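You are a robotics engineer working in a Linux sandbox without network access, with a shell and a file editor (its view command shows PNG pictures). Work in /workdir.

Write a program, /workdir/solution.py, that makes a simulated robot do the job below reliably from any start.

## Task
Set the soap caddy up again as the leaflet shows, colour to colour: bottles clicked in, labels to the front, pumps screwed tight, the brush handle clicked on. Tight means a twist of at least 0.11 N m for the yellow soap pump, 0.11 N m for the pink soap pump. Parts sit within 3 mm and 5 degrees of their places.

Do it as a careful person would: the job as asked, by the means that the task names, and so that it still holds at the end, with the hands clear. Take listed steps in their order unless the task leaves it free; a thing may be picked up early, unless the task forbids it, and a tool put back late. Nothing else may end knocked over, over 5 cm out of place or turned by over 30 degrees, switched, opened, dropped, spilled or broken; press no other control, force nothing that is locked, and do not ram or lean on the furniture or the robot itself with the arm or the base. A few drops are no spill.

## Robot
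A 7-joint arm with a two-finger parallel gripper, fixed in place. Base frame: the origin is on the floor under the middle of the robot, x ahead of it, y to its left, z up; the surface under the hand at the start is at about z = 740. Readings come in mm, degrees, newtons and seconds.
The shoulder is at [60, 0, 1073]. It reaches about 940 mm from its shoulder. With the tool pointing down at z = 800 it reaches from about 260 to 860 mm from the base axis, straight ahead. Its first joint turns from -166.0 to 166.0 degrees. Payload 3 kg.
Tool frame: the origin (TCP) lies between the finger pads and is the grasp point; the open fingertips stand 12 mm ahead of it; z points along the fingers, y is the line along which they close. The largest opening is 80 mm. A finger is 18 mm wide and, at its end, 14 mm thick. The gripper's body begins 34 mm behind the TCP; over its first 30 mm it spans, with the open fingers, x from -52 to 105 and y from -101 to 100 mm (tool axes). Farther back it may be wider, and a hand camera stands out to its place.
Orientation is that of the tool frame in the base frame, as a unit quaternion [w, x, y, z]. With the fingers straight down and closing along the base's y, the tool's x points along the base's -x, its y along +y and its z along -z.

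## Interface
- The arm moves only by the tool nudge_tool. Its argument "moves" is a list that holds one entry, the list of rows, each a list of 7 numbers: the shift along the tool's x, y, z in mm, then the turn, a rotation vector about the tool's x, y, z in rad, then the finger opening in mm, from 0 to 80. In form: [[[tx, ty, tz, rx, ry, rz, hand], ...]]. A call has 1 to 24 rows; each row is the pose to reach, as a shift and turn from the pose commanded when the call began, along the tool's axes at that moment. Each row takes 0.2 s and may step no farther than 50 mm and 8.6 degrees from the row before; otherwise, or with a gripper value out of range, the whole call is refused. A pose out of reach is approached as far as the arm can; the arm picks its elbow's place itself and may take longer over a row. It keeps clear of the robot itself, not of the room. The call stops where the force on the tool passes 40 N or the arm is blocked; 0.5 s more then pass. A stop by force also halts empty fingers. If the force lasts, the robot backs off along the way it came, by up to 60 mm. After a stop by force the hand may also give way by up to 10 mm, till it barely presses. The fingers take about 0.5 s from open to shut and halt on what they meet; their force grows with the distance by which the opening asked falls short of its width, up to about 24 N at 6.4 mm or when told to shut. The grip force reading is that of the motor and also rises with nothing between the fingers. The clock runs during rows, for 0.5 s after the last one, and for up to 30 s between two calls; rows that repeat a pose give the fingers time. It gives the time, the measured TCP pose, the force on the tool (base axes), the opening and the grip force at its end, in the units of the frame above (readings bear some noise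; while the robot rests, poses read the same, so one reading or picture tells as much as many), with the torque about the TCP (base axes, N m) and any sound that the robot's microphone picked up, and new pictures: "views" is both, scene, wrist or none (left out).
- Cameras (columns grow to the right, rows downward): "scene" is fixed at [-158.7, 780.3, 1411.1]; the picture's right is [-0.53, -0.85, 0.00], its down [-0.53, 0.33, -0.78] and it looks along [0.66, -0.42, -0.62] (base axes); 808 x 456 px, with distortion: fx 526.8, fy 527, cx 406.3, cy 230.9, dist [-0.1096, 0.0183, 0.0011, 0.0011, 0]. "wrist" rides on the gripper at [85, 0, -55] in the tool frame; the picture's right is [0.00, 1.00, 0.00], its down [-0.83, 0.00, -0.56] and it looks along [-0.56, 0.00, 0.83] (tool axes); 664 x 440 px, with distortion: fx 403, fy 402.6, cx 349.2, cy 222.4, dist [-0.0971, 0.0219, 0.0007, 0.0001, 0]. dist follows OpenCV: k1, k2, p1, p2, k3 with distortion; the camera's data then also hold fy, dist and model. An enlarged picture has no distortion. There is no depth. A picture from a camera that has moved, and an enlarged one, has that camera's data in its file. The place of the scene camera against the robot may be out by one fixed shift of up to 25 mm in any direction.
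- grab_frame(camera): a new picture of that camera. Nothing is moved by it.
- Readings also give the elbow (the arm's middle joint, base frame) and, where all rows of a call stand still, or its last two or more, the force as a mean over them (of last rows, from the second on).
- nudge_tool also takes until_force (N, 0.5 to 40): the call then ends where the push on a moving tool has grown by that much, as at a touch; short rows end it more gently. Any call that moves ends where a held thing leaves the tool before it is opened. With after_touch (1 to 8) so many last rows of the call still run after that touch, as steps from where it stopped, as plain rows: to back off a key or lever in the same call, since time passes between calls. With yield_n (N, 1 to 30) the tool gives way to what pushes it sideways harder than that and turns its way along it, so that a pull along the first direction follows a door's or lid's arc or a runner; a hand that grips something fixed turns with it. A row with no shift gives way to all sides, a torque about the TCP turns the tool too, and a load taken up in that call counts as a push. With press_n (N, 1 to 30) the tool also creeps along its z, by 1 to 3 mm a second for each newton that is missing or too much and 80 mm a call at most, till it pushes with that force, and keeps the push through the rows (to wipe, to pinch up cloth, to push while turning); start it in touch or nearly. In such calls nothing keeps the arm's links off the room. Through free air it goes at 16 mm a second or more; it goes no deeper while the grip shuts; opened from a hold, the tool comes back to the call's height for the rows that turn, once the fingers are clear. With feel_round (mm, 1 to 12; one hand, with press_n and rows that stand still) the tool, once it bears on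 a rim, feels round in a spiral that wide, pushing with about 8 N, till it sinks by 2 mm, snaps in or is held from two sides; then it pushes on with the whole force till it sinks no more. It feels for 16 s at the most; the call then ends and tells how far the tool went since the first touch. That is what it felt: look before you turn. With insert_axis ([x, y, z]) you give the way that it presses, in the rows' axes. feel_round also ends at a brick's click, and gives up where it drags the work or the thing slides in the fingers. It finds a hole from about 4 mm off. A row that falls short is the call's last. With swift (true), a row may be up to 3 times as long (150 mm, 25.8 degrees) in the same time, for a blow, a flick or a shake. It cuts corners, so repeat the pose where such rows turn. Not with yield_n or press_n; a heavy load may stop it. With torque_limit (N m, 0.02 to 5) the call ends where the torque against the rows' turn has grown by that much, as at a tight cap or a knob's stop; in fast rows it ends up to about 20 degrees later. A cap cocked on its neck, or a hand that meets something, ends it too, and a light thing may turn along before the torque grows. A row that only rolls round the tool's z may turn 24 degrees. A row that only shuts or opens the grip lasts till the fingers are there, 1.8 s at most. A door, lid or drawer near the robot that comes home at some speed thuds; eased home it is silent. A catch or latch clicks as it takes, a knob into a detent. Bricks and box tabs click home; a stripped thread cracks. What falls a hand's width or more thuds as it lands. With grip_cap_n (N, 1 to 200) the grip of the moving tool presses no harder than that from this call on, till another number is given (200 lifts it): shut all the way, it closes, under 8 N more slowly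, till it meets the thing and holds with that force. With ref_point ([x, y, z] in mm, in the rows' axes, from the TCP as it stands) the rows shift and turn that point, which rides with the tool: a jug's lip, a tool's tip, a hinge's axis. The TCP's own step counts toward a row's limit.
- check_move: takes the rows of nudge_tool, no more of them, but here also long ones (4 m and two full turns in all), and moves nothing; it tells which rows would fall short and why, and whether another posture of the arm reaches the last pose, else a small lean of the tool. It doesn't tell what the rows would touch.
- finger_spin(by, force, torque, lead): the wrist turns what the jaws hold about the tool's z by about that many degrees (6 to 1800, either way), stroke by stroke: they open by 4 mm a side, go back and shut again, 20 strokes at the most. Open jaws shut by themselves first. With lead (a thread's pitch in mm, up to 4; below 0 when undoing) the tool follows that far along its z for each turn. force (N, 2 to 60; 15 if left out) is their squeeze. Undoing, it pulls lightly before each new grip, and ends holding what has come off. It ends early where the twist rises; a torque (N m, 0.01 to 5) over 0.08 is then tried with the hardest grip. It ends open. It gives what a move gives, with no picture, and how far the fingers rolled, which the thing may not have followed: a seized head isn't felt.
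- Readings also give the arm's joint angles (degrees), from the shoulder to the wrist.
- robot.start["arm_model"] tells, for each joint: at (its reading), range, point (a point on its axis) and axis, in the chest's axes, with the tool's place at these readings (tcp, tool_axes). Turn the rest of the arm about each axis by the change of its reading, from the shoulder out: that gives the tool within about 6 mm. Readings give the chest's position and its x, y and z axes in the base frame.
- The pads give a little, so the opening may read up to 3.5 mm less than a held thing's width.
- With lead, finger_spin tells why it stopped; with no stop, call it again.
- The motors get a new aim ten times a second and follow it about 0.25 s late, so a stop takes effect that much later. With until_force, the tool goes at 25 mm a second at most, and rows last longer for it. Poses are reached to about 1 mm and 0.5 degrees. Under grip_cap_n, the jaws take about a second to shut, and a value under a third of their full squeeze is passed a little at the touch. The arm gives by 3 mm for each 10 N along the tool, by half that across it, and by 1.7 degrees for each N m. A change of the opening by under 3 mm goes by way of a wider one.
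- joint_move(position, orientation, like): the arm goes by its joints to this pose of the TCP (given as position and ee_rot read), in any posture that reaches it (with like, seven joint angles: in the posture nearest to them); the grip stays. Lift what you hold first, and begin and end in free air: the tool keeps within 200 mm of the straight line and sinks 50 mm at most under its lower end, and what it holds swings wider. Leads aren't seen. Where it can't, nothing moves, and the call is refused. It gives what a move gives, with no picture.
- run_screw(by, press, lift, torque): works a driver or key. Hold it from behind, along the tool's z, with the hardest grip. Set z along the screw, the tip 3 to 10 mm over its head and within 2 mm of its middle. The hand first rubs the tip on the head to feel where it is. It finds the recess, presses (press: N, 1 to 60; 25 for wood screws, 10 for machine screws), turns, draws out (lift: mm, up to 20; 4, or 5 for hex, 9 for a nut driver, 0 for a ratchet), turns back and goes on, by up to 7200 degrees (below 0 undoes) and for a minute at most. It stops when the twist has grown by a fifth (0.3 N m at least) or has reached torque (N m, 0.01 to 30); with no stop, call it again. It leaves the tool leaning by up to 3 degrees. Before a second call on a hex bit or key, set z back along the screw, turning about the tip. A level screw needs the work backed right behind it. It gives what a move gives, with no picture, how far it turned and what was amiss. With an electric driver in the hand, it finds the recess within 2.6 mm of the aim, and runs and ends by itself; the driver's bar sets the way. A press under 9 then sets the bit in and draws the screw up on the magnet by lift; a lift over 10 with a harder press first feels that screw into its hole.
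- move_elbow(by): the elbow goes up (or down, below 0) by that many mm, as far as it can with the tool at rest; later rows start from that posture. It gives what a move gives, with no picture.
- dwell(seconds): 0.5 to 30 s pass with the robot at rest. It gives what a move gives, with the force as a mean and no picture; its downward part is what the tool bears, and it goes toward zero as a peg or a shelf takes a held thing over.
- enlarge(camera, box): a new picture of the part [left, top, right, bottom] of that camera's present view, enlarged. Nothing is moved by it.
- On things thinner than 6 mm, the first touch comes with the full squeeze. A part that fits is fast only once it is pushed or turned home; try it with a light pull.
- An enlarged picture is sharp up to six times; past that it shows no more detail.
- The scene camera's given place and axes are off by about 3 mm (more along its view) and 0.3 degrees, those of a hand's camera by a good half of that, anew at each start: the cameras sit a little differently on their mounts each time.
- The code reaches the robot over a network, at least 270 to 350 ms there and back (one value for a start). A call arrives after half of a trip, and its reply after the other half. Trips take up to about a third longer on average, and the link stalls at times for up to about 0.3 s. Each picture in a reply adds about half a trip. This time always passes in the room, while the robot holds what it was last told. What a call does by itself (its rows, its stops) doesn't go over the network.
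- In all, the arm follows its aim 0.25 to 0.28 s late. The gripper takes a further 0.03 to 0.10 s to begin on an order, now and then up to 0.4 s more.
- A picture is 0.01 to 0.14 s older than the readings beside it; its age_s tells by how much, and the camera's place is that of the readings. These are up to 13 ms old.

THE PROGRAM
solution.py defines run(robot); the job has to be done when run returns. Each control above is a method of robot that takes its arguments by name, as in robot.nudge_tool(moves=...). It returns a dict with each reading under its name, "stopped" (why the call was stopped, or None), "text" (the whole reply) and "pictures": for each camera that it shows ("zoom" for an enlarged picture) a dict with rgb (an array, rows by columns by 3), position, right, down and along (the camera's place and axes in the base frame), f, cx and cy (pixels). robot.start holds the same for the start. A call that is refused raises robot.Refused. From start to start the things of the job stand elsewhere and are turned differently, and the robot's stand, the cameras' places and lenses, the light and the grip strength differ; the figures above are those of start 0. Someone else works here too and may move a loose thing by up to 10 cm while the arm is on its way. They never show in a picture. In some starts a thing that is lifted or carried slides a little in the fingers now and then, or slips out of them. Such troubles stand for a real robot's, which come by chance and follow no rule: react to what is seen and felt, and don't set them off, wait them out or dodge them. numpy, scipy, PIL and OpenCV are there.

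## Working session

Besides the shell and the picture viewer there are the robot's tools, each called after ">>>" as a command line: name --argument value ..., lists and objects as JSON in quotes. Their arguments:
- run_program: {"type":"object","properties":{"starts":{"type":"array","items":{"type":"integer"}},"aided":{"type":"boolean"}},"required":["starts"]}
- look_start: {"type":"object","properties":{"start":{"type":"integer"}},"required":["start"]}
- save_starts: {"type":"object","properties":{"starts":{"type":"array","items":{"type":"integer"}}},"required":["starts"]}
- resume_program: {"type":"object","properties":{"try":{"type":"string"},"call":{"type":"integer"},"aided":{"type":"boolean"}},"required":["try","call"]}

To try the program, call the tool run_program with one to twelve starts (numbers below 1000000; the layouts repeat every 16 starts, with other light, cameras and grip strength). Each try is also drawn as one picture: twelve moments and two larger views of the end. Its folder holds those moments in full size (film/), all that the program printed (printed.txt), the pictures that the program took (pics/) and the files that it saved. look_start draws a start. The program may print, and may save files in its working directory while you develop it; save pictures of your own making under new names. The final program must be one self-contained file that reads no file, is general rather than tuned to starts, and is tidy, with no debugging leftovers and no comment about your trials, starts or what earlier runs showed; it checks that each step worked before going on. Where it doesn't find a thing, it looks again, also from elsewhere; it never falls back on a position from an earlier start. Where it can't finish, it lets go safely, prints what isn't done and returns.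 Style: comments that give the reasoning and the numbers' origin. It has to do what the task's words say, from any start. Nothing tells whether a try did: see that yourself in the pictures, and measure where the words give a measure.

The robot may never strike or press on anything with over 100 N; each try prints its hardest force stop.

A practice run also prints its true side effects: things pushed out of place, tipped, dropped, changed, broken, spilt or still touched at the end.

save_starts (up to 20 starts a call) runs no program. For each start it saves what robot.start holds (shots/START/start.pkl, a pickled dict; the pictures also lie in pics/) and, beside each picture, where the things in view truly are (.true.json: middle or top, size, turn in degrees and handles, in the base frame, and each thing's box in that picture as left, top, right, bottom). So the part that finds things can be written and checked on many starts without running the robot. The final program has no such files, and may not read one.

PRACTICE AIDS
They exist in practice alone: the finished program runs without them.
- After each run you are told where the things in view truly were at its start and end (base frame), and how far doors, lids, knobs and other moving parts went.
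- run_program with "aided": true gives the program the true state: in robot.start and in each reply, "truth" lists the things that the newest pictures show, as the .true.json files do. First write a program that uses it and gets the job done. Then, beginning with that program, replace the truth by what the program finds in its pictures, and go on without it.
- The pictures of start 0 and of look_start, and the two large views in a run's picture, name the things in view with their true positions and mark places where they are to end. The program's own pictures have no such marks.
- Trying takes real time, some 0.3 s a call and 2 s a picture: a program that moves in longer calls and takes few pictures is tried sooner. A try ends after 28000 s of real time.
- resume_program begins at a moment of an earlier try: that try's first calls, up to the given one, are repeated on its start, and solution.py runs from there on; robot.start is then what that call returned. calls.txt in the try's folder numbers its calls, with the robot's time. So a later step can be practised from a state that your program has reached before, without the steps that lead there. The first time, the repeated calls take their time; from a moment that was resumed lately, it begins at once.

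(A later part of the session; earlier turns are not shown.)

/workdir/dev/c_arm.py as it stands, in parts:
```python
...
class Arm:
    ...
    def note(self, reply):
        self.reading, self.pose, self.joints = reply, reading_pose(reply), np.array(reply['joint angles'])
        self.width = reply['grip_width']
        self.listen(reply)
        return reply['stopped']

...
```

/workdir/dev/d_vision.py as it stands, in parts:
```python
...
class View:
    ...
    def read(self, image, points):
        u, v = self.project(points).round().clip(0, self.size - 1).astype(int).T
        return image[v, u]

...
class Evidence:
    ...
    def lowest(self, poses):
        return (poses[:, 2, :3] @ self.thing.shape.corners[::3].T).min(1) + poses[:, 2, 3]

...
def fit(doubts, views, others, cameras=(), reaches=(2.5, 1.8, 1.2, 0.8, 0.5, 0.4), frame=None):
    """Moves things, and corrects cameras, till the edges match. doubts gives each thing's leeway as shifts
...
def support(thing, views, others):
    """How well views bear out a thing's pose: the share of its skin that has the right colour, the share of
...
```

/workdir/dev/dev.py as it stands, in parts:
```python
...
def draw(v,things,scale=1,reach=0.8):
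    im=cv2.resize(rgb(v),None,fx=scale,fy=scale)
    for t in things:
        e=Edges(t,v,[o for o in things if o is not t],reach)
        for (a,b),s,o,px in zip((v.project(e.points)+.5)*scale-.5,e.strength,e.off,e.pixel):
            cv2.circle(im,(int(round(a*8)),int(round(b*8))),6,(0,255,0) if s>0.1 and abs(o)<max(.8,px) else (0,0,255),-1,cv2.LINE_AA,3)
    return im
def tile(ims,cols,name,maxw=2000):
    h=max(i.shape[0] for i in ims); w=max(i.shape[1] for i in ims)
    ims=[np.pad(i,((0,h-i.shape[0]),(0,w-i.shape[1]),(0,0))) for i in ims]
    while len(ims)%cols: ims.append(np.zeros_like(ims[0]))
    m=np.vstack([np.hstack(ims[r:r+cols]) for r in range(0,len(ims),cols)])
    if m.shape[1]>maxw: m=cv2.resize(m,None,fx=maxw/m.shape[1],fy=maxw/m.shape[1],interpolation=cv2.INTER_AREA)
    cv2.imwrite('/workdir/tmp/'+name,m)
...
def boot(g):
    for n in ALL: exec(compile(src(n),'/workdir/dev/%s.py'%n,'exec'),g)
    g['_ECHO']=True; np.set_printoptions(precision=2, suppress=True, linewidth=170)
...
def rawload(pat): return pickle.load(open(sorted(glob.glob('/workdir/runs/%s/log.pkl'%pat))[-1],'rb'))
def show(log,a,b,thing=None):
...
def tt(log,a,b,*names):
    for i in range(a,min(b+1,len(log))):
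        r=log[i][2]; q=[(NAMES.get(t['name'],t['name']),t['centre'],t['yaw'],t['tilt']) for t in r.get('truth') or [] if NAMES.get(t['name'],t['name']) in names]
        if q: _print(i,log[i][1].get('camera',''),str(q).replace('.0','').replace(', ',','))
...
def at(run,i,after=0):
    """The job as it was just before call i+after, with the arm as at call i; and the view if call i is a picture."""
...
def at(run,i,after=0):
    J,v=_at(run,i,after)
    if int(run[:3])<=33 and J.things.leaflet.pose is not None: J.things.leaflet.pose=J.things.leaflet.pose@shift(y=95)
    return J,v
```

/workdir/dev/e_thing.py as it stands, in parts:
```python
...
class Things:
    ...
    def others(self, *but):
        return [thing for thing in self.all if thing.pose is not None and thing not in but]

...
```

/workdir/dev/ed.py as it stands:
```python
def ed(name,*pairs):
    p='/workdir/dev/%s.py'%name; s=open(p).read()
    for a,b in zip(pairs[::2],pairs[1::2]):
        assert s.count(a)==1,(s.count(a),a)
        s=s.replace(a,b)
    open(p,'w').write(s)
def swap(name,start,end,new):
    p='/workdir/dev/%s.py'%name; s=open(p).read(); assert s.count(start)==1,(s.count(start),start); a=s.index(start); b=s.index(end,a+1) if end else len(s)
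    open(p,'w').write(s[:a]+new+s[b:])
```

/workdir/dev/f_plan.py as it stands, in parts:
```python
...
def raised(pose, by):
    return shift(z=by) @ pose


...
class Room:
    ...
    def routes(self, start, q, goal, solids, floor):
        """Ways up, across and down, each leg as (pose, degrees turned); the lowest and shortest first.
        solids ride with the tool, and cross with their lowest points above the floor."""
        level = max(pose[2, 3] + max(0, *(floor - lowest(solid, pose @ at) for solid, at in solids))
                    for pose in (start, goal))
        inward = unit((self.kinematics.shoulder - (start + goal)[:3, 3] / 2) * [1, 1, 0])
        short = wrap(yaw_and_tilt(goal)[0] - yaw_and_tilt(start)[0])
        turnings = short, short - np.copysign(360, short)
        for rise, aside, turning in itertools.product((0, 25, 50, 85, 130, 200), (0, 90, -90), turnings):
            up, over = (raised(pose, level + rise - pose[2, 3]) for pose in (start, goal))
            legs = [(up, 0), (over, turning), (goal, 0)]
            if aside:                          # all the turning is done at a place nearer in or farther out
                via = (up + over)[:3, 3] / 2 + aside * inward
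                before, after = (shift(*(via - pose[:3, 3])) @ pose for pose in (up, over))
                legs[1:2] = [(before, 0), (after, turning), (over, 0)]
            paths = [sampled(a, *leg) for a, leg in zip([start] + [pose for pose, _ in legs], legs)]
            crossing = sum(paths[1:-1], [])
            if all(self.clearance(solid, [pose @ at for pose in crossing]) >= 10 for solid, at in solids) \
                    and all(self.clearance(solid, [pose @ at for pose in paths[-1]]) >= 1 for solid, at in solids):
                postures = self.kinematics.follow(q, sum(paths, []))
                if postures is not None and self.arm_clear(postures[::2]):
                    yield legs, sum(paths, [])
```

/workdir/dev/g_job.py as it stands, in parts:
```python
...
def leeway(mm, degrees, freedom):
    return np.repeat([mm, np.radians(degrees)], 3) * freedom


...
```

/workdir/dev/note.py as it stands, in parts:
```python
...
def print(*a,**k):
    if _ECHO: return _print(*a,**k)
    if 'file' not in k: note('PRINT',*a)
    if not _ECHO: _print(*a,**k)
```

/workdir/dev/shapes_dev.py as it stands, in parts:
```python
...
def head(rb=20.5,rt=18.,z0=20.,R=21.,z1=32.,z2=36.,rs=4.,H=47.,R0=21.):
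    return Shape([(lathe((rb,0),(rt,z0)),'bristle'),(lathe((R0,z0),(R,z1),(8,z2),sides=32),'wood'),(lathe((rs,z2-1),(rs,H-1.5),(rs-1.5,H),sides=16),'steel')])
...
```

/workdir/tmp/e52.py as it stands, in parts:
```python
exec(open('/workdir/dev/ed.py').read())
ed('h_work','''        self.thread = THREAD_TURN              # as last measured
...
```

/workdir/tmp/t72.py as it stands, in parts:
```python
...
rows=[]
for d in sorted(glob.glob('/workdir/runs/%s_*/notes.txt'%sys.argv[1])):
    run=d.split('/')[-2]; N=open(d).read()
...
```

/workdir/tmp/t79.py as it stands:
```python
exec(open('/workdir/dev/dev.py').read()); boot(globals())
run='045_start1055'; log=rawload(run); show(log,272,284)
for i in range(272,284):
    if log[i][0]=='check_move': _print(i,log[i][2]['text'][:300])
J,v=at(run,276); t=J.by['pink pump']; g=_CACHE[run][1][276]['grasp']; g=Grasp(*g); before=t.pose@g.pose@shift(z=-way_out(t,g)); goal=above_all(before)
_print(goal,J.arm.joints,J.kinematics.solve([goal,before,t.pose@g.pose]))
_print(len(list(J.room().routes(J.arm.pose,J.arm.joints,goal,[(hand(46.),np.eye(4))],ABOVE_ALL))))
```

```bash
cd /workdir; export OMP_NUM_THREADS=1 OPENBLAS_NUM_THREADS=1; cat > tmp/e.py <<'E'
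exec(open('/workdir/dev/ed.py').read())
ed('f_plan','''        solids ride with the tool, and cross with their lowest points above the floor."""
        level = max(pose[2, 3] + max(0, *(floor - lowest(solid, pose @ at) for solid, at in solids))
                    for pose in (start, goal))
''','''        solids ride with the tool, and cross with their lowest points above the floor. Far out the arm doesn't
        reach high, so at need the way across slopes."""
        least = [pose[2, 3] + max(0, *(floor - lowest(solid, pose @ at) for solid, at in solids))
                 for pose in (start, goal)]
''','''        for rise, aside, turning in itertools.product((0, 25, 50, 85, 130, 200), (0, 90, -90), turnings):
            up, over = (raised(pose, level + rise - pose[2, 3]) for pose in (start, goal))
''','''        for levels, rise, aside, turning in itertools.product(
                ([max(least)] * 2, least), (0, 25, 50, 85, 130, 200), (0, 90, -90), turnings):
            up, over = (raised(pose, level + rise - pose[2, 3]) for pose, level in zip((start, goal), levels))
''')
E
python tmp/e.py; python tmp/t79.py | tail -1; cat dev/inject.py dev/buildi.sh dev/note.py; cat dev/a_geom.py | sed -n 1,40p
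```

```text
6


# ---- dev only: let things fall on purpose, to practise the recovery
_FALL=set(_WHICH); _rng=np.random.default_rng(); _travel=Watcher.travel
def _falling(self,goal,floor=ABOVE_ALL):
    if not (self.held and self.held.name in _FALL): return _travel(self,goal,floor)
    _FALL.discard(self.held.name); arm=self.arm; reach=arm.reach
    def cut(pose,turning=0,step=35):
        if np.linalg.norm((pose-arm.aim)[:2,3])<30: return reach(pose,turning=turning,step=step)
        s=_rng.uniform(*((0.2,0.5) if 'early' in _WHICH else (0.15,0.95))); reach(between(arm.aim,pose,[s],turning)[0],turning=turning*s,step=step)
        arm.grip(min(80,arm.width+12)); arm.grip(0.0); raise Trouble('LET FALL at %.2f'%s)
    arm.reach=cut
    try: _travel(self,goal,floor)
    finally: del arm.reach
Watcher.travel=_falling
_ASKEW={n[1:] for n in _WHICH if n[0]=='~'}; _seat=Handler.seat
def _askew(self,goal,click):
    if not (self.held.name in _ASKEW and self.things.caddy.covers(goal[:3,3])): return _seat(self,goal,click)
    _ASKEW.discard(self.held.name); arm=self.arm; a=_rng.uniform(0,2*np.pi); d=_rng.uniform(3,6)
    T=shift(d*np.cos(a),d*np.sin(a)); arm.creep(T@arm.aim); arm.creep(T@goal@inverse(self.in_hand),step=2); print('ASKEW',self.held.name,round(d,1)); return True
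Handler.seat=_askew
_SLID={n[1:] for n in _WHICH if n[0]=='/'}; _close=Handler.close_on; _lih=Handler.look_in_hand
def _slid(self,thing,grasp):
    if self.held is thing and thing.name in _SLID:
        _SLID.discard(thing.name); arm=self.arm; a=_rng.uniform(-12,12); d=_rng.uniform(3,8); x=_rng.uniform(-3,3); pose=arm.pose
        arm.reach(arm.pose@shift(x,0,-d)@turn(Y,a),step=4); _close(self,thing,grasp); print('SLID',thing.name,round(a),round(d),round(x))
        thing.pose=arm.pose@inverse(pose)@thing.pose; return
    _close(self,thing,grasp)
Handler.close_on=_slid
def _lih2(self,again=False):
    if not again and '/scene' in _WHICH: self.look('scene')
    return _lih(self,again)
Handler.look_in_hand=_lih2
cd /workdir/dev; bash build.sh; echo "_WHICH=$1" >> ../solution.py; cat inject.py >> ../solution.py


def note(*a):
    _NOTES.append(' '.join(('%.2f' % x if isinstance(x, (float, np.floating)) else str(np.round(x, 2).tolist()) if isinstance(x, (np.ndarray, tuple)) else str(x)) for x in a))
    _NOTES[-1]='[%d] '%_NOTES_AT()+_NOTES[-1]
    if _ECHO: _print(_NOTES[-1])
_NOTES=[]; _ECHO=False; _NOTES_AT=lambda:0; _print=print
def print(*a,**k):
    if _ECHO: return _print(*a,**k)
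    if 'file' not in k: note('PRINT',*a)
    if not _ECHO: _print(*a,**k)
import collections
import functools
import heapq
import itertools
import re

import cv2
import numpy as np
from scipy.spatial import ConvexHull
from scipy.spatial.transform import Rotation

# ---------------------------------------------------------------------------
# Poses: 4 x 4 matrices, in mm and degrees
# ---------------------------------------------------------------------------

X, Y, Z = np.eye(3)
TABLE = 740.0


def shift(x=0.0, y=0.0, z=0.0):
    T = np.eye(4)
    T[:3, 3] = x, y, z
    return T


def turn(axis, degrees):
    return twisted(np.r_[0, 0, 0, unit(axis) * np.radians(degrees)])


def unit(v):
    v = np.asarray(v, float)
    return v / np.maximum(np.linalg.norm(v, axis=-1, keepdims=True), 1e-9)


def inverse(T):
    return np.linalg.inv(T)


def apply(T, points):
    return np.asarray(points, float) @ T[:3, :3].T + T[:3, 3]
```

```bash
cd /workdir; cat > dev/final.sh <<'E'
cd /workdir/dev; cat head.txt a_geom.py b_things.py c_arm.py d_vision.py e_thing.py f_plan.py g_job.py h_work.py | grep -v '^ *note(' > ../tmp/final.py
python - <<'P'
s=open('/workdir/tmp/final.py').read(); compile(s,'s','exec')
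for i,l in enumerate(s.split('\n'),1):
    if len(l)>120: print('long',i,len(l),l.strip()[:60])
P
python -m pyflakes ../tmp/final.py
E
touch dev/head.txt; bash dev/final.sh; cat > tmp/res.py <<'E'
import re,sys,glob,pickle,numpy as np
exec(open('/workdir/dev/dev.py').read()); boot(globals())
for d in sorted(glob.glob('/workdir/runs/%s_*/notes.txt'%sys.argv[1])):
    run=d.split('/')[-2]; N=open(d).read(); _print(run,[re.sub(r'PRINT ','',l)[:110] for l in N.split('\n') if 'PRINT' in l])
E
bash dev/build.sh; cp -r dev dev_bak_046
```

```text
long 630 121 self.given[:3, :3] = Rotation.from_matrix(np.c_[picture['rig
long 851 122 poses = self.caddy.pose @ twisted(places) @ twisted(self.ran
long 1904 121 for goal in [self.origin] + [resting(thing.shape, thing.pose
python3.13: No module named pyflakes
```

>>> run_program --starts '[200,201,202,203,204,205,206,207,208,209,210,211]' --aided true

```text
start 200: the program ran to its end; ended at 980 s after 462 calls; force stops 0; side effects: none; picture: runs/046_start200/film.png
truly, at the start (base frame, mm): soap caddy middle [536.0, 285.0, 760.0], turned -42.0 degrees; sponge rack middle [431.0, 622.0, 763.0], turned -3.0 degrees; scouring sponge middle [325.0, 257.0, 768.0], turned -95.0 degrees; brush head middle [590.0, 389.0, 763.0], turned 98.0 degrees; dish soap bottle middle [215.0, 566.0, 796.0], turned 164.0 degrees; yellow soap pump middle [762.0, 212.0, 811.0], turned -71.0 degrees; hand soap bottle middle [272.0, 412.0, 796.0], turned -113.0 degrees; pink soap pump middle [780.0, 160.0, 811.0], turned -71.0 degrees; brush handle middle [808.0, 112.0, 806.0], turned -71.0 degrees
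truly, at the end (base frame, mm): soap caddy middle [535.0, 286.0, 760.0], turned -42.0 degrees; sponge rack middle [512.0, 307.0, 777.0], turned -42.0 degrees; scouring sponge middle [512.0, 308.0, 786.0], turned -42.0 degrees; brush head middle [572.0, 252.0, 777.0], turned 95.0 degrees; dish soap bottle middle [452.0, 361.0, 810.0], turned -43.0 degrees; yellow soap pump middle [445.0, 354.0, 841.0], turned -43.0 degrees; hand soap bottle middle [619.0, 210.0, 810.0], turned -44.0 degrees; pink soap pump middle [613.0, 202.0, 841.0], turned -40.0 degrees; brush handle middle [572.0, 252.0, 848.0], turned -60.0 degrees; drying stand middle [790.0, 164.0, 781.0], turned -71.0 degrees
brush head in place: the brush head is not where it was
The caddy is set up.
calls 462 cpu 155

start 201: the program ran to its end; ended at 1415 s after 648 calls; force stops 0; side effects: none; picture: runs/046_start201/film.png
truly, at the start (base frame, mm): soap caddy middle [607.0, 467.0, 760.0], turned -35.0 degrees; sponge rack middle [367.0, 482.0, 763.0], turned 149.0 degrees; scouring sponge middle [541.0, 241.0, 768.0], turned 29.0 degrees; brush head middle [322.0, 582.0, 763.0], turned 85.0 degrees; dish soap bottle middle [368.0, 718.0, 796.0], turned 61.0 degrees; yellow soap pump middle [788.0, 266.0, 811.0], turned -26.0 degrees; hand soap bottle middle [403.0, 629.0, 796.0], turned -111.0 degrees; pink soap pump middle [837.0, 242.0, 811.0], turned -26.0 degrees; brush handle middle [891.0, 227.0, 806.0], turned -26.0 degrees
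truly, at the end (base frame, mm): soap caddy middle [606.0, 466.0, 760.0], turned -35.0 degrees; sponge rack middle [582.0, 484.0, 777.0], turned 145.0 degrees; scouring sponge middle [582.0, 484.0, 786.0], turned -35.0 degrees; brush head middle [647.0, 437.0, 777.0], turned -6.0 degrees; dish soap bottle middle [514.0, 531.0, 810.0], turned -37.0 degrees; yellow soap pump middle [508.0, 523.0, 841.0], turned -34.0 degrees; hand soap bottle middle [699.0, 401.0, 810.0], turned -37.0 degrees; pink soap pump middle [693.0, 393.0, 841.0], turned -33.0 degrees; brush handle middle [647.0, 437.0, 848.0], turned -4.0 degrees
yellow pump facing the front: the spout is 5 degrees off
brush handle clicked in place: there is no clear way for the brush handle
brush handle clicked in place: there is no clear way for the brush handle
The caddy is set up.
calls 648 cpu 167

start 202: the program ran to its end; ended at 1158 s after 543 calls; force stops 0; side effects: none; picture: runs/046_start202/film.png
truly, at the start (base frame, mm): soap caddy middle [539.0, 383.0, 760.0], turned -160.0 degrees; sponge rack middle [237.0, 569.0, 763.0], turned -121.0 degrees; scouring sponge middle [475.0, 140.0, 768.0], turned -40.0 degrees; brush head middle [279.0, 351.0, 763.0], turned -29.0 degrees; dish soap bottle middle [264.0, 755.0, 796.0], turned -64.0 degrees; yellow soap pump middle [618.0, 202.0, 811.0], turned -71.0 degrees; hand soap bottle middle [378.0, 500.0, 796.0], turned -179.0 degrees; pink soap pump middle [635.0, 150.0, 811.0], turned -71.0 degrees; brush handle middle [662.0, 101.0, 806.0], turned -71.0 degrees; drying stand middle [645.0, 153.0, 781.0], turned -71.0 degrees
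truly, at the end (base frame, mm): soap caddy middle [538.0, 383.0, 760.0], turned -160.0 degrees; sponge rack middle [568.0, 393.0, 777.0], turned -159.0 degrees; scouring sponge middle [567.0, 392.0, 786.0], turned -159.0 degrees; brush head middle [492.0, 366.0, 777.0], turned -38.0 degrees; dish soap bottle middle [644.0, 422.0, 810.0], turned -161.0 degrees; yellow soap pump middle [641.0, 432.0, 841.0], turned -159.0 degrees; hand soap bottle middle [433.0, 343.0, 810.0], turned -160.0 degrees; pink soap pump middle [429.0, 353.0, 841.0], turned -157.0 degrees; brush handle middle [492.0, 366.0, 848.0], turned -37.0 degrees; drying stand middle [644.0, 154.0, 781.0], turned -71.0 degrees
yellow bottle clicked in place: the thing slipped out of the fingers
yellow bottle clicked in place: the yellow bottle is not where it was
pink pump on its bottle: the pink pump has slid too far in the fingers
The caddy is set up.
calls 543 cpu 166

start 203: the program ran to its end; ended at 972 s after 444 calls; force stops 0; side effects: none; picture: runs/046_start203/film.png
truly, at the start (base frame, mm): soap caddy middle [606.0, 410.0, 760.0], turned -37.0 degrees; sponge rack middle [209.0, 587.0, 763.0], turned 171.0 degrees; scouring sponge middle [599.0, 253.0, 768.0], turned -52.0 degrees; brush head middle [397.0, 442.0, 763.0], turned 102.0 degrees; dish soap bottle middle [407.0, 780.0, 796.0], turned 77.0 degrees; yellow soap pump middle [728.0, 148.0, 811.0], turned -57.0 degrees; hand soap bottle middle [507.0, 622.0, 796.0], turned 96.0 degrees; pink soap pump middle [758.0, 102.0, 811.0], turned -57.0 degrees; brush handle middle [796.0, 62.0, 806.0], turned -57.0 degrees; drying stand middle [766.0, 108.0, 781.0], turned -57.0 degrees
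truly, at the end (base frame, mm): soap caddy middle [607.0, 410.0, 760.0], turned -37.0 degrees; sponge rack middle [582.0, 429.0, 777.0], turned 143.0 degrees; scouring sponge middle [583.0, 429.0, 786.0], turned -37.0 degrees; brush head middle [646.0, 379.0, 777.0], turned 86.0 degrees; dish soap bottle middle [516.0, 478.0, 810.0], turned -39.0 degrees; yellow soap pump middle [510.0, 470.0, 841.0], turned -38.0 degrees; hand soap bottle middle [697.0, 342.0, 810.0], turned -38.0 degrees; pink soap pump middle [691.0, 334.0, 841.0], turned -37.0 degrees; brush handle middle [646.0, 379.0, 848.0], turned -23.0 degrees; leaflet middle [816.0, 575.0, 873.0], turned -36.0 degrees; drying stand middle [766.0, 108.0, 781.0], turned -57.0 degrees
The caddy is set up.
calls 444 cpu 139

start 204: the program ran to its end; ended at 2045 s after 908 calls; force stops 0; side effects: none; picture: runs/046_start204/film.png
truly, at the start (base frame, mm): soap caddy middle [556.0, 387.0, 760.0], turned -87.0 degrees; sponge rack middle [288.0, 603.0, 763.0], turned 130.0 degrees; scouring sponge middle [459.0, 211.0, 768.0], turned -76.0 degrees; brush head middle [235.0, 478.0, 763.0], turned 141.0 degrees; dish soap bottle middle [390.0, 778.0, 796.0], turned -171.0 degrees; yellow soap pump middle [729.0, 265.0, 811.0], turned -42.0 degrees; hand soap bottle middle [409.0, 541.0, 796.0], turned -51.0 degrees; pink soap pump middle [770.0, 228.0, 811.0], turned -42.0 degrees; brush handle middle [818.0, 199.0, 806.0], turned -42.0 degrees
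truly, at the end (base frame, mm): soap caddy middle [556.0, 386.0, 760.0], turned -87.0 degrees; sponge rack middle [554.0, 418.0, 777.0], turned 93.0 degrees; scouring sponge middle [555.0, 418.0, 786.0], turned -87.0 degrees; brush head middle [559.0, 337.0, 777.0], turned 108.0 degrees; dish soap bottle middle [549.0, 499.0, 810.0], turned -88.0 degrees; yellow soap pump middle [539.0, 499.0, 841.0], turned -87.0 degrees; hand soap bottle middle [562.0, 274.0, 810.0], turned -88.0 degrees; pink soap pump middle [552.0, 273.0, 841.0], turned -84.0 degrees; brush handle middle [559.0, 337.0, 848.0], turned -21.0 degrees; drying stand middle [777.0, 236.0, 781.0], turned -42.0 degrees
rack in place: the rack is not where it was
yellow pump facing the front: the spout is -8 degrees off
yellow pump facing the front: the spout is -8 degrees off
yellow pump facing the front: the spout is -9 degrees off
The caddy is set up.
calls 908 cpu 176

start 205: the program ran to its end; ended at 890 s after 409 calls; force stops 0; side effects: none; picture: runs/046_start205/film.png
truly, at the start (base frame, mm): soap caddy middle [447.0, 355.0, 760.0], turned -139.0 degrees; sponge rack middle [59.0, 546.0, 763.0], turned 66.0 degrees; scouring sponge middle [429.0, 133.0, 768.0], turned -72.0 degrees; brush head middle [119.0, 439.0, 763.0], turned 91.0 degrees; dish soap bottle middle [390.0, 627.0, 796.0], turned -65.0 degrees; yellow soap pump middle [635.0, 320.0, 811.0], turned -72.0 degrees; hand soap bottle middle [438.0, 520.0, 796.0], turned 114.0 degrees; pink soap pump middle [653.0, 267.0, 811.0], turned -72.0 degrees; brush handle middle [680.0, 218.0, 806.0], turned -72.0 degrees; drying stand middle [662.0, 271.0, 781.0], turned -72.0 degrees; leaflet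 middle [761.0, 516.0, 873.0], turned -45.0 degrees
truly, at the end (base frame, mm): soap caddy middle [447.0, 355.0, 760.0], turned -139.0 degrees; sponge rack middle [470.0, 375.0, 777.0], turned 41.0 degrees; scouring sponge middle [470.0, 376.0, 786.0], turned -139.0 degrees; brush head middle [408.0, 323.0, 777.0], turned 58.0 degrees; dish soap bottle middle [532.0, 429.0, 810.0], turned -141.0 degrees; yellow soap pump middle [525.0, 437.0, 841.0], turned -142.0 degrees; hand soap bottle middle [361.0, 280.0, 810.0], turned -139.0 degrees; pink soap pump middle [355.0, 288.0, 841.0], turned -138.0 degrees; brush handle middle [408.0, 323.0, 848.0], turned -51.0 degrees; drying stand middle [662.0, 271.0, 781.0], turned -72.0 degrees; leaflet middle [761.0, 516.0, 873.0], turned -45.0 degrees
The caddy is set up.
calls 409 cpu 133

start 206: the program ran to its end; ended at 1356 s after 631 calls; force stops 0; side effects: none; picture: runs/046_start206/film.png
truly, at the start (base frame, mm): soap caddy middle [563.0, 352.0, 760.0], turned -34.0 degrees; sponge rack middle [309.0, 403.0, 763.0], turned -153.0 degrees; scouring sponge middle [597.0, 21.0, 768.0], turned -51.0 degrees; brush head middle [449.0, 233.0, 763.0], turned 83.0 degrees; dish soap bottle middle [277.0, 533.0, 796.0], turned -128.0 degrees; yellow soap pump middle [778.0, 254.0, 811.0], turned -72.0 degrees; hand soap bottle middle [422.0, 587.0, 796.0], turned 119.0 degrees; pink soap pump middle [795.0, 201.0, 811.0], turned -72.0 degrees; brush handle middle [821.0, 152.0, 806.0], turned -72.0 degrees
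truly, at the end (base frame, mm): soap caddy middle [563.0, 352.0, 760.0], turned -34.0 degrees; sponge rack middle [537.0, 368.0, 777.0], turned 146.0 degrees; scouring sponge middle [537.0, 369.0, 786.0], turned -34.0 degrees; brush head middle [604.0, 325.0, 777.0], turned 76.0 degrees; dish soap bottle middle [469.0, 415.0, 810.0], turned -35.0 degrees; yellow soap pump middle [463.0, 406.0, 841.0], turned -33.0 degrees; hand soap bottle middle [656.0, 289.0, 810.0], turned -36.0 degrees; pink soap pump middle [651.0, 280.0, 841.0], turned -34.0 degrees; brush handle middle [604.0, 325.0, 848.0], turned -48.0 degrees; leaflet middle [666.0, 584.0, 873.0], turned -42.0 degrees
pink bottle clicked in place: the thing slipped out of the fingers
pink pump facing the front: the spout is -7 degrees off
The caddy is set up.
calls 631 cpu 152

start 207: the program ran to its end; ended at 935 s after 434 calls; force stops 0; side effects: none; picture: runs/046_start207/film.png
truly, at the start (base frame, mm): soap caddy middle [492.0, 341.0, 760.0], turned -39.0 degrees; sponge rack middle [214.0, 457.0, 763.0], turned -44.0 degrees; scouring sponge middle [608.0, 72.0, 768.0], turned -120.0 degrees; brush head middle [359.0, 263.0, 763.0], turned -164.0 degrees; dish soap bottle middle [313.0, 618.0, 796.0], turned -166.0 degrees; yellow soap pump middle [773.0, 288.0, 811.0], turned -39.0 degrees; hand soap bottle middle [327.0, 507.0, 796.0], turned -30.0 degrees; pink soap pump middle [815.0, 253.0, 811.0], turned -39.0 degrees; brush handle middle [864.0, 226.0, 806.0], turned -39.0 degrees
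truly, at the end (base frame, mm): soap caddy middle [492.0, 340.0, 760.0], turned -39.0 degrees; sponge rack middle [467.0, 360.0, 777.0], turned -39.0 degrees; scouring sponge middle [468.0, 360.0, 786.0], turned -39.0 degrees; brush head middle [531.0, 309.0, 777.0], turned -175.0 degrees; dish soap bottle middle [404.0, 411.0, 810.0], turned -40.0 degrees; yellow soap pump middle [398.0, 404.0, 841.0], turned -39.0 degrees; hand soap bottle middle [580.0, 269.0, 810.0], turned -41.0 degrees; pink soap pump middle [574.0, 261.0, 841.0], turned -38.0 degrees; brush handle middle [531.0, 309.0, 848.0], turned -36.0 degrees; leaflet middle [613.0, 558.0, 873.0], turned -40.0 degrees
The caddy is set up.
calls 434 cpu 131

start 208: the program ran to its end; ended at 1689 s after 908 calls; force stops 0; side effects: ss hand on the floor; picture: runs/046_start208/film.png
truly, at the start (base frame, mm): soap caddy middle [565.0, 379.0, 760.0], turned -144.0 degrees; sponge rack middle [469.0, 534.0, 763.0], turned 162.0 degrees; scouring sponge middle [546.0, 200.0, 768.0], turned -149.0 degrees; brush head middle [332.0, 747.0, 763.0], turned -2.0 degrees; dish soap bottle middle [336.0, 571.0, 796.0], turned 39.0 degrees; yellow soap pump middle [733.0, 341.0, 811.0], turned -70.0 degrees; hand soap bottle middle [404.0, 610.0, 796.0], turned 44.0 degrees; pink soap pump middle [752.0, 289.0, 811.0], turned -70.0 degrees; brush handle middle [781.0, 241.0, 806.0], turned -70.0 degrees; drying stand middle [762.0, 293.0, 781.0], turned -70.0 degrees
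truly, at the end (base frame, mm): soap caddy middle [565.0, 379.0, 760.0], turned -144.0 degrees; sponge rack middle [591.0, 397.0, 777.0], turned -144.0 degrees; scouring sponge middle [592.0, 397.0, 786.0], turned -144.0 degrees; brush head middle [525.0, 350.0, 777.0], turned -36.0 degrees; dish soap bottle middle [657.0, 445.0, 810.0], turned -144.0 degrees; yellow soap pump middle [733.0, 341.0, 811.0], turned -70.0 degrees; hand soap bottle middle [-169.0, 452.0, 27.0], turned 42.0 degrees; pink soap pump middle [752.0, 289.0, 811.0], turned -70.0 degrees; brush handle middle [781.0, 241.0, 806.0], turned -70.0 degrees
yellow bottle clicked in place: the thing slipped out of the fingers
yellow bottle clicked in place: there is no way yet to take the yellow bottle to its place
yellow bottle clicked in place: there is no way yet to take the yellow bottle to its place
yellow bottle clicked in place: the arm did not arrive: short by 26 mm, 94 degrees
yellow bottle clicked in place: there is no way yet to take the yellow bottle to its place
yellow bottle clicked in place: something is in the way of the fingers or the view at the pink bottle
pink bottle clicked in place: the thing slipped out of the fingers
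pink bottle found: the pink bottle is not to be found
pink bottle found: the pink bottle is not to be found
pink bottle found: the pink bottle is not to be found
pink bottle found: the pink bottle is not to be found
pink bottle found: the pink bottle is not to be found
pink bottle found: the pink bottle is not to be found
pink bottle found: the pink bottle is not to be found
pink bottle found: the pink bottle is not to be found
pink bottle found: the pink bottle is not to be found
Not done: pink bottle found, pink bottle clicked in place, yellow pump on its bottle, yellow pump tight, yellow pump facing the front, pink pump on its bottle, pink pump tight, pink pump facing the front, yellow bottle still clicked in, pink bottle still clicked in, brush handle clicked in place, the result checked
calls 908 cpu 259

start 209: the program ran to its end; ended at 1299 s after 518 calls; force stops 0; side effects: none; picture: runs/046_start209/film.png
truly, at the start (base frame, mm): soap caddy middle [495.0, 372.0, 760.0], turned -41.0 degrees; sponge rack middle [301.0, 379.0, 763.0], turned -15.0 degrees; scouring sponge middle [596.0, 45.0, 768.0], turned 133.0 degrees; brush head middle [542.0, 479.0, 763.0], turned 162.0 degrees; dish soap bottle middle [182.0, 681.0, 796.0], turned 8.0 degrees; yellow soap pump middle [719.0, 277.0, 811.0], turned 57.0 degrees; hand soap bottle middle [321.0, 516.0, 796.0], turned 12.0 degrees; pink soap pump middle [778.0, 221.0, 811.0], turned -38.0 degrees; brush handle middle [828.0, 195.0, 806.0], turned -38.0 degrees; leaflet middle [670.0, 569.0, 873.0], turned -48.0 degrees
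truly, at the end (base frame, mm): soap caddy middle [496.0, 372.0, 760.0], turned -42.0 degrees; sponge rack middle [472.0, 393.0, 777.0], turned -41.0 degrees; scouring sponge middle [473.0, 393.0, 786.0], turned -42.0 degrees; brush head middle [604.0, 59.0, 763.0], turned 129.0 degrees; dish soap bottle middle [411.0, 447.0, 810.0], turned -43.0 degrees; yellow soap pump middle [405.0, 439.0, 841.0], turned -40.0 degrees; hand soap bottle middle [580.0, 297.0, 810.0], turned -40.0 degrees; pink soap pump middle [573.0, 289.0, 841.0], turned -43.0 degrees; brush handle middle [604.0, 59.0, 834.0], turned -12.0 degrees; drying stand middle [784.0, 229.0, 781.0], turned -38.0 degrees
brush handle clicked in place: the brush handle does not go into its place
putting the brush handle back: the arm did not arrive: short by 18 mm, 1 degrees
putting the brush handle back: the arm did not arrive: short by 15 mm, 1 degrees
putting the brush handle back: the arm did not arrive: short by 14 mm, 1 degrees
putting the brush handle back: the arm did not arrive: short by 15 mm, 1 degrees
putting the brush handle back: the arm did not arrive: short by 14 mm, 0 degrees
yellow bottle still clicked in: moved: brush head
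brush head in place: there is no way yet to take the brush head to its place
brush head in place: there is no way yet to take the brush head to its place
brush head in place: there is no way yet to take the brush head to its place
brush head in place: there is no way yet to take the brush head to its place
brush head in place: there is no way yet to take the brush head to its place
brush head in place: there is no way yet to take the brush head to its place
brush head in place: there is no way yet to take the brush head to its place
brush head in place: there is no way yet to take the brush head to its place
brush head in place: there is no way yet to take the brush head to its place
Not done: brush head in place, yellow bottle still clicked in, pink bottle still clicked in, brush handle clicked in place, the result checked
calls 518 cpu 436

start 210: the program ran to its end; ended at 933 s after 443 calls; force stops 0; side effects: none; picture: runs/046_start210/film.png
truly, at the start (base frame, mm): soap caddy middle [494.0, 249.0, 760.0], turned 32.0 degrees; sponge rack middle [299.0, 452.0, 763.0], turned 139.0 degrees; scouring sponge middle [656.0, 50.0, 768.0], turned 59.0 degrees; brush head middle [487.0, 425.0, 763.0], turned 10.0 degrees; dish soap bottle middle [276.0, 627.0, 796.0], turned -70.0 degrees; yellow soap pump middle [713.0, 225.0, 811.0], turned -69.0 degrees; hand soap bottle middle [383.0, 370.0, 796.0], turned -11.0 degrees; pink soap pump middle [733.0, 173.0, 811.0], turned -69.0 degrees; brush handle middle [762.0, 125.0, 806.0], turned -69.0 degrees
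truly, at the end (base frame, mm): soap caddy middle [495.0, 249.0, 760.0], turned 32.0 degrees; sponge rack middle [468.0, 233.0, 777.0], turned -148.0 degrees; scouring sponge middle [469.0, 232.0, 786.0], turned 32.0 degrees; brush head middle [539.0, 275.0, 777.0], turned -12.0 degrees; dish soap bottle middle [399.0, 189.0, 810.0], turned 31.0 degrees; yellow soap pump middle [405.0, 181.0, 841.0], turned 33.0 degrees; hand soap bottle middle [591.0, 309.0, 810.0], turned 33.0 degrees; pink soap pump middle [596.0, 301.0, 841.0], turned 31.0 degrees; brush handle middle [539.0, 275.0, 848.0], turned -54.0 degrees; drying stand middle [743.0, 176.0, 781.0], turned -69.0 degrees
The caddy is set up.
calls 443 cpu 123

start 211: the program ran to its end; ended at 961 s after 434 calls; force stops 0; side effects: none; picture: runs/046_start211/film.png
truly, at the start (base frame, mm): soap caddy middle [414.0, 318.0, 760.0], turned 30.0 degrees; sponge rack middle [292.0, 698.0, 763.0], turned 146.0 degrees; scouring sponge middle [541.0, 111.0, 768.0], turned 138.0 degrees; brush head middle [292.0, 418.0, 763.0], turned -149.0 degrees; dish soap bottle middle [212.0, 619.0, 796.0], turned -135.0 degrees; yellow soap pump middle [661.0, 239.0, 811.0], turned -51.0 degrees; hand soap bottle middle [248.0, 494.0, 796.0], turned -10.0 degrees; pink soap pump middle [695.0, 196.0, 811.0], turned -51.0 degrees; brush handle middle [737.0, 160.0, 806.0], turned -51.0 degrees; drying stand middle [703.0, 203.0, 781.0], turned -51.0 degrees
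truly, at the end (base frame, mm): soap caddy middle [413.0, 317.0, 760.0], turned 31.0 degrees; sponge rack middle [386.0, 302.0, 777.0], turned -150.0 degrees; scouring sponge middle [387.0, 302.0, 786.0], turned 31.0 degrees; brush head middle [456.0, 342.0, 777.0], turned -108.0 degrees; dish soap bottle middle [315.0, 260.0, 810.0], turned 31.0 degrees; yellow soap pump middle [321.0, 251.0, 841.0], turned 31.0 degrees; hand soap bottle middle [510.0, 374.0, 810.0], turned 29.0 degrees; pink soap pump middle [515.0, 365.0, 841.0], turned 26.0 degrees; brush handle middle [456.0, 342.0, 848.0], turned -29.0 degrees; drying stand middle [703.0, 203.0, 781.0], turned -51.0 degrees
The caddy is set up.
calls 434 cpu 132
```

```bash
cd /workdir; export OMP_NUM_THREADS=1 OPENBLAS_NUM_THREADS=1; grep -n -A32 "plan brush handle" runs/046_start209/notes.txt | cut -c1-150 | head -40; cat > tmp/t73.py <<'E'
exec(open('/workdir/dev/dev.py').read()); boot(globals())
log=rawload('046_start209'); i=int(re.findall(r'\[(\d+)\] seat brush handle',open('/workdir/runs/046_start209/notes.txt').read())[0]); show(log,i-3,i+16); tt(log,i-3,i+12,'brush handle','brush head')
E
python tmp/t73.py | cut -c1-190
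```

```text
138:[401] plan brush handle 0.80 tilt [0.0, 0.0] [0.0, 0.0, 97.0]
139-[413] first 0.77
140-[413] in hand brush handle 0.77 [2.56, 0.11, 0.8, 0.32, 3.77, -0.04]
141-[420] first 0.75
142-[420] in hand brush handle 0.75 [0.35, 0.37, 0.25, 0.22, 0.69, -0.02]
143-[420] track caddy [-0.06, 0.08] 0.10
144-[420] track brush head [-0.38, -0.18] 0.02
145-[425] seat brush handle high 17.12 [-2.62, -0.37] [-0.5, 0.2, 6.6] []
146-[427] first 0.80
147-[427] in hand brush handle 0.80 [0.49, 0.2, 16.13, 0.3, -0.96, -0.01]
148-[427] seat brush handle high 0.94 [-0.39, -0.46] [-0.5, 0.2, 6.6] []
149-[427] seat brush handle high 0.94 [-0.39, -0.46] [-0.5, 0.2, 6.6] []
150-[428] seat brush handle high 0.74 [-0.16, -0.54] [-0.2, 0.4, 10.1] []
151-[432] first 0.96
152-[432] in hand brush handle 0.96 [-0.35, 0.16, 0.46, -0.1, -0.24, 0.02]
153-[432] track caddy [-0.11, 0.22] 0.01
154-[432] track brush head [0.19, -0.47] 0.02
155-[439] seat brush handle high 0.31 [0.81, 0.79] [-0.1, -1.0, 5.8] []
156-[439] seat brush handle high 0.31 [0.81, 0.79] [-0.1, -1.0, 5.8] []
157-[440] seat brush handle high 0.31 [1.26, 0.84] [-1.2, -1.3, 10.6] []
158-[444] first 0.99
159-[444] in hand brush handle 0.99 [-0.97, -0.31, 0.2, 0.06, 0.47, -0.0]
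160-[444] track caddy [0.6, -0.3] 0.02
161-[444] track brush head [0.56, 0.61] 0.00
162-[450] seat brush handle high 0.18 [0.07, 0.05] [0.1, 0.3, 4.6] []
163-[450] seat brush handle high 0.18 [0.07, 0.05] [0.1, 0.3, 4.6] []
164-[451] seat brush handle high 0.18 [0.93, 0.39] [-0.4, -0.5, 9.2] []
165-[453] PRINT brush handle clicked in place: the brush handle does not go into its place
166-[460] PRINT putting the brush handle back: the arm did not arrive: short by 18 mm, 1 degrees
167-[464] PRINT putting the brush handle back: the arm did not arrive: short by 15 mm, 1 degrees
168-[468] PRINT putting the brush handle back: the arm did not arrive: short by 14 mm, 1 degrees
169-[472] PRINT putting the brush handle back: the arm did not arrive: short by 15 mm, 1 degrees
170-[476] PRINT putting the brush handle back: the arm did not arrive: short by 14 mm, 0 degrees
422 nudge 1x[1.5,-0.4,10.5,0.4,-0.0,-0.1] g0  t869.3 p[534.0,339.7,906.8] y3.2 f[0.1,-0.4,18.8] tq-0.03 w23.0 H:snap
423 nudge 1x[-0.3,0.0,-0.4,-0.1,-0.0,0.0] g0  t870.3 p[535.1,340.1,906.7] y3.2 f[-0.7,-0.9,18.1] tq-0.04 w23.0
424 nudge 2x[0.7,-0.1,7.5,-0.1,-0.1,0.0] g0 {'until_': 3.5} t871.7 p[534.6,340.2,905.7] y3.2 f[-0.3,-1.1,4.4] tq0.03 w23.0 STOP stopped in row 2: the force on the tool changed by as much as 
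425 nudge 16x[0.0,0.0,0.0,0.0,0.0,0.0] g0 {'press_': 6,'insert': [0.08602668484164681,-0.003583695683675397,0.9962863878526108],'yield_': 1} t875.7 p[534.3,339.7,905.4] y3.6 f[-0.21,-0.46,5.
426 grab_ wrist
427 grab_ scene
428 nudge 8x[0.0,0.0,0.0,0.0,0.0,0.0] g0 {'press_': 11,'insert': [0.0661775661030711,-0.005945601644689807,0.9977901480600802],'yield_': 1} t881.5 p[534.3,339.6,905.2] y3.4 f[-0.35,-0.44,9.7
429 nudge 8x[0.0,0.0,0.0,0.0,0.0,0.0] g0 {'press_': 16,'insert': [0.06816702380726207,-0.0059515655357158925,0.9976561710995098],'yield_': 1} t883.9 p[534.7,339.8,905.1] y3.4 f[-0.75,-0.87,1
430 nudge 1x[-0.2,0.0,-3.2,0.0,-0.0,0.0] g0  t884.9 p[533.5,339.5,905.2] y3.4 f[0.5,0.5,10.1] tq-0.03 w23.0
431 grab_ wrist
432 grab_ scene
433 check
434 nudge 2x[-1.9,0.0,-42.5,0.0,-0.1,-0.0] g0  t890.4 p[531.3,338.2,941.8] y3.4 f[-0.1,0.9,-0.4] tq0.04 w23.0
435 nudge 1x[-3.3,0.6,-7.9,-0.7,-0.3,0.2] g0  t891.5 p[534.8,339.8,949.6] y3.6 f[0.5,0.5,0.8] tq0.00 w23.0
436 nudge 2x[1.9,-0.5,24.8,0.0,0.0,0.1] g0  t892.8 p[535.6,340.0,926.9] y2.9 f[-1.5,-0.2,-0.1] tq-0.01 w23.0
437 nudge 1x[0.5,-0.3,0.6,-0.0,0.0,-0.1] g0  t893.8 p[534.5,339.8,926.1] y3.0 f[0.3,-0.2,-0.4] tq0.00 w23.0
438 nudge 2x[0.7,-0.3,8.3,-0.0,0.0,-0.1] g0 {'until_': 3.5} t895.0 p[534.2,339.4,917.1] y3.6 f[-0.2,-1.2,-1.2] tq0.01 w23.0
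439 nudge 16x[0.0,0.0,0.0,0.0,0.0,0.0] g0 {'press_': 6,'insert': [0.06231255481474741,-0.010066412722921641,0.9980059182426481],'yield_': 1} t899.1 p[535.0,339.6,905.2] y3.4 f[-0.1,-0.7,3.69
440 nudge 8x[0.0,0.0,0.0,0.0,0.0,0.0] g0 {'press_': 11,'insert': [0.06435767329950579,-0.01206631372415683,0.9978539442025494],'yield_': 1} t901.5 p[535.0,339.4,905.2] y3.4 f[-0.67,-1.13,9.9
441 nudge 8x[0.0,0.0,0.0,0.0,0.0,0.0] g0 {'press_': 16,'insert': [0.06840372314949891,-0.013942312980129407,0.9975602952042804],'yield_': 1} t903.9 p[535.1,339.6,905.1] y3.4 f[-0.45,-0.92,14
422  [('brush head',[532,338,777],129,0),('brush handle',[533,339,848],-12,1)]
423  [('brush head',[533,338,777],129,1),('brush handle',[533,339,848],-12,1)]
424  [('brush head',[532,338,778],129,1),('brush handle',[533,340,848],-12,1)]
425  [('brush head',[532,338,778],129,1),('brush handle',[533,339,848],-12,1)]
426 wrist [('brush head',[532,338,778],129,1),('brush handle',[533,339,848],-12,1)]
427 scene [('brush head',[532,338,778],129,1),('brush handle',[533,339,848],-12,1)]
428  [('brush head',[533,339,777],129,0),('brush handle',[533,339,848],-12,1)]
429  [('brush head',[533,339,777],129,0),('brush handle',[533,339,848],-12,1)]
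430  [('brush head',[533,339,777],129,0),('brush handle',[532,339,848],-12,0)]
431 wrist [('brush head',[533,339,777],129,0),('brush handle',[532,339,848],-12,0)]
432 scene [('brush head',[533,339,777],129,0),('brush handle',[532,339,848],-12,0)]
433  [('brush head',[532,339,777],129,0),('brush handle',[532,339,848],-12,0)]
434  [('brush head',[532,337,814],129,1),('brush handle',[531,338,885],-12,1)]
435  [('brush head',[536,340,822],129,1),('brush handle',[535,340,892],-12,1)]
436  [('brush head',[537,341,799],129,1),('brush handle',[536,340,870],-12,1)]
437  [('brush head',[536,340,798],129,1),('brush handle',[534,340,869],-12,1)]
```

```bash
cd /workdir; export OMP_NUM_THREADS=1 OPENBLAS_NUM_THREADS=1; cat > tmp/t73.py <<'E'
exec(open('/workdir/dev/dev.py').read()); boot(globals())
run='046_start209'; log=rawload(run); show(log,410,422); tt(log,410,422,'brush handle'); ims=[]
for i in (413,420,426):
    J,v=at(run,i); t=J.held; ims.append(draw(v,[t])); arm=J.arm; others=J.things.others(t); exp=t.pose; sliding=np.array([1, 0.5, 1, 0.2, 1, 0.2]); out=[]
    for down in (0,4,8,12,16,20,24):
        t.pose=raised(exp,-down); fit({t: leeway(2, 2, sliding)}, [v], others, frame=arm.pose, reaches=(3, 2, 1.2, 0.7, 0.4, 0.3))
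        s=support(t,[v],others); out.append((down,(exp-t.pose)[2,3],*s))
    _print(np.array(out).T)
tile(ims,3,'a.png')
E
python tmp/t73.py | cut -c1-190
```

```text
410 nudge 9x[-0.4,-0.0,40.3,-0.1,0.1,0.6] g37 {'until_': 3.5} t849.9 p[829.3,195.7,844.0] y-21.0 f[0.6,0.3,0.2] tq-0.04 w36.9
411 nudge 1x[0.0,0.0,0.0,0.0,0.0,0.0] g0  t851.1 p[829.2,195.7,844.1] y-21.5 f[0.27,0.03,0.08] tq0.01 w23.5
412 nudge 16x[-2.4,0.5,-98.0,0.1,-0.3,0.2] g0  t855.2 p[829.7,195.2,942.0] y-21.5 f[-0.5,-0.7,-0.1] tq-0.01 w22.9
413 grab_ wrist
414 check
415 nudge 3x[-2.1,-0.1,-49.9,0.0,0.0,-0.0] g0  t858.4 p[830.1,195.3,992.0] y-21.6 f[0.4,0.1,0.4] tq0.01 w22.9
416 nudge 6x[99.8,76.9,-3.1,-0.0,-0.0,-0.0] g0  t860.4 p[766.3,303.8,993.2] y-21.5 f[0.5,0.4,-0.4] tq0.02 w22.9
417 nudge 6x[0.3,-0.3,0.3,-1.4,-2.3,-24.7] g0  t862.4 p[764.0,302.0,992.0] y3.2 f[0.3,0.3,0.0] tq0.01 w22.9
418 nudge 11x[226.5,50.5,-16.9,-0.1,0.0,-0.0] g0  t865.4 p[534.8,342.9,991.3] y3.2 f[-0.1,0.6,-0.7] tq-0.01 w22.9
419 nudge 4x[6.2,-0.9,83.5,-0.1,0.0,-0.0] g0  t867.0 p[535.5,340.1,918.9] y3.1 f[0.7,0.4,18.9] tq0.02 w23.0
420 grab_ wrist
421 check
422 nudge 1x[1.5,-0.4,10.5,0.4,-0.0,-0.1] g0  t869.3 p[534.0,339.7,906.8] y3.2 f[0.1,-0.4,18.8] tq-0.03 w23.0 H:snap
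410  [('brush handle',[828,195,806],-38,0)]
411  [('brush handle',[828,196,806],-38,0)]
412  [('brush handle',[827,195,881],-36,1)]
413 wrist [('brush handle',[827,195,881],-36,1)]
414  [('brush handle',[827,195,881],-36,1)]
415  [('brush handle',[828,195,931],-36,1)]
416  [('brush handle',[764,304,932],-36,1)]
417  [('brush handle',[765,301,931],-12,2)]
418  [('brush handle',[535,342,930],-12,2)]
419  [('brush handle',[535,340,859],-12,1)]
420 wrist [('brush handle',[535,340,859],-12,1)]
421  [('brush handle',[535,340,859],-12,1)]
422  [('brush handle',[533,339,848],-12,1)]
[[ 0.    4.    8.   12.   16.   20.   24.  ]
 [ 0.85  4.77  8.27 12.72 15.12 21.87 22.81]
 [ 0.9   0.91  0.91  0.92  0.93  0.91  0.91]
 [ 0.86  0.86  0.86  0.77  0.68  0.99  0.99]
 [ 0.84  0.85  0.88  0.9   0.92  0.96  0.97]]
[[ 0.    4.    8.   12.   16.   20.   24.  ]
 [ 0.26  4.18  9.7  11.5  18.85 19.53 20.22]
 [ 0.8   0.85  0.83  0.83  0.89  0.89  0.88]
 [ 0.86  0.87  0.76  0.76  0.9   0.91  0.92]
 [ 0.84  0.85  0.9   0.91  0.95  0.95  0.95]]
[[ 0.    4.    8.   12.   16.   20.   24.  ]
 [-0.24  7.09  8.6  15.78 16.37 16.91 24.25]
 [ 0.84  0.82  0.81  0.86  0.85  0.86  0.86]
 [ 0.86  0.82  0.84  0.97  0.99  0.98  0.91]
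 [ 0.84  0.89  0.9   0.92  0.92  0.92  0.95]]
```

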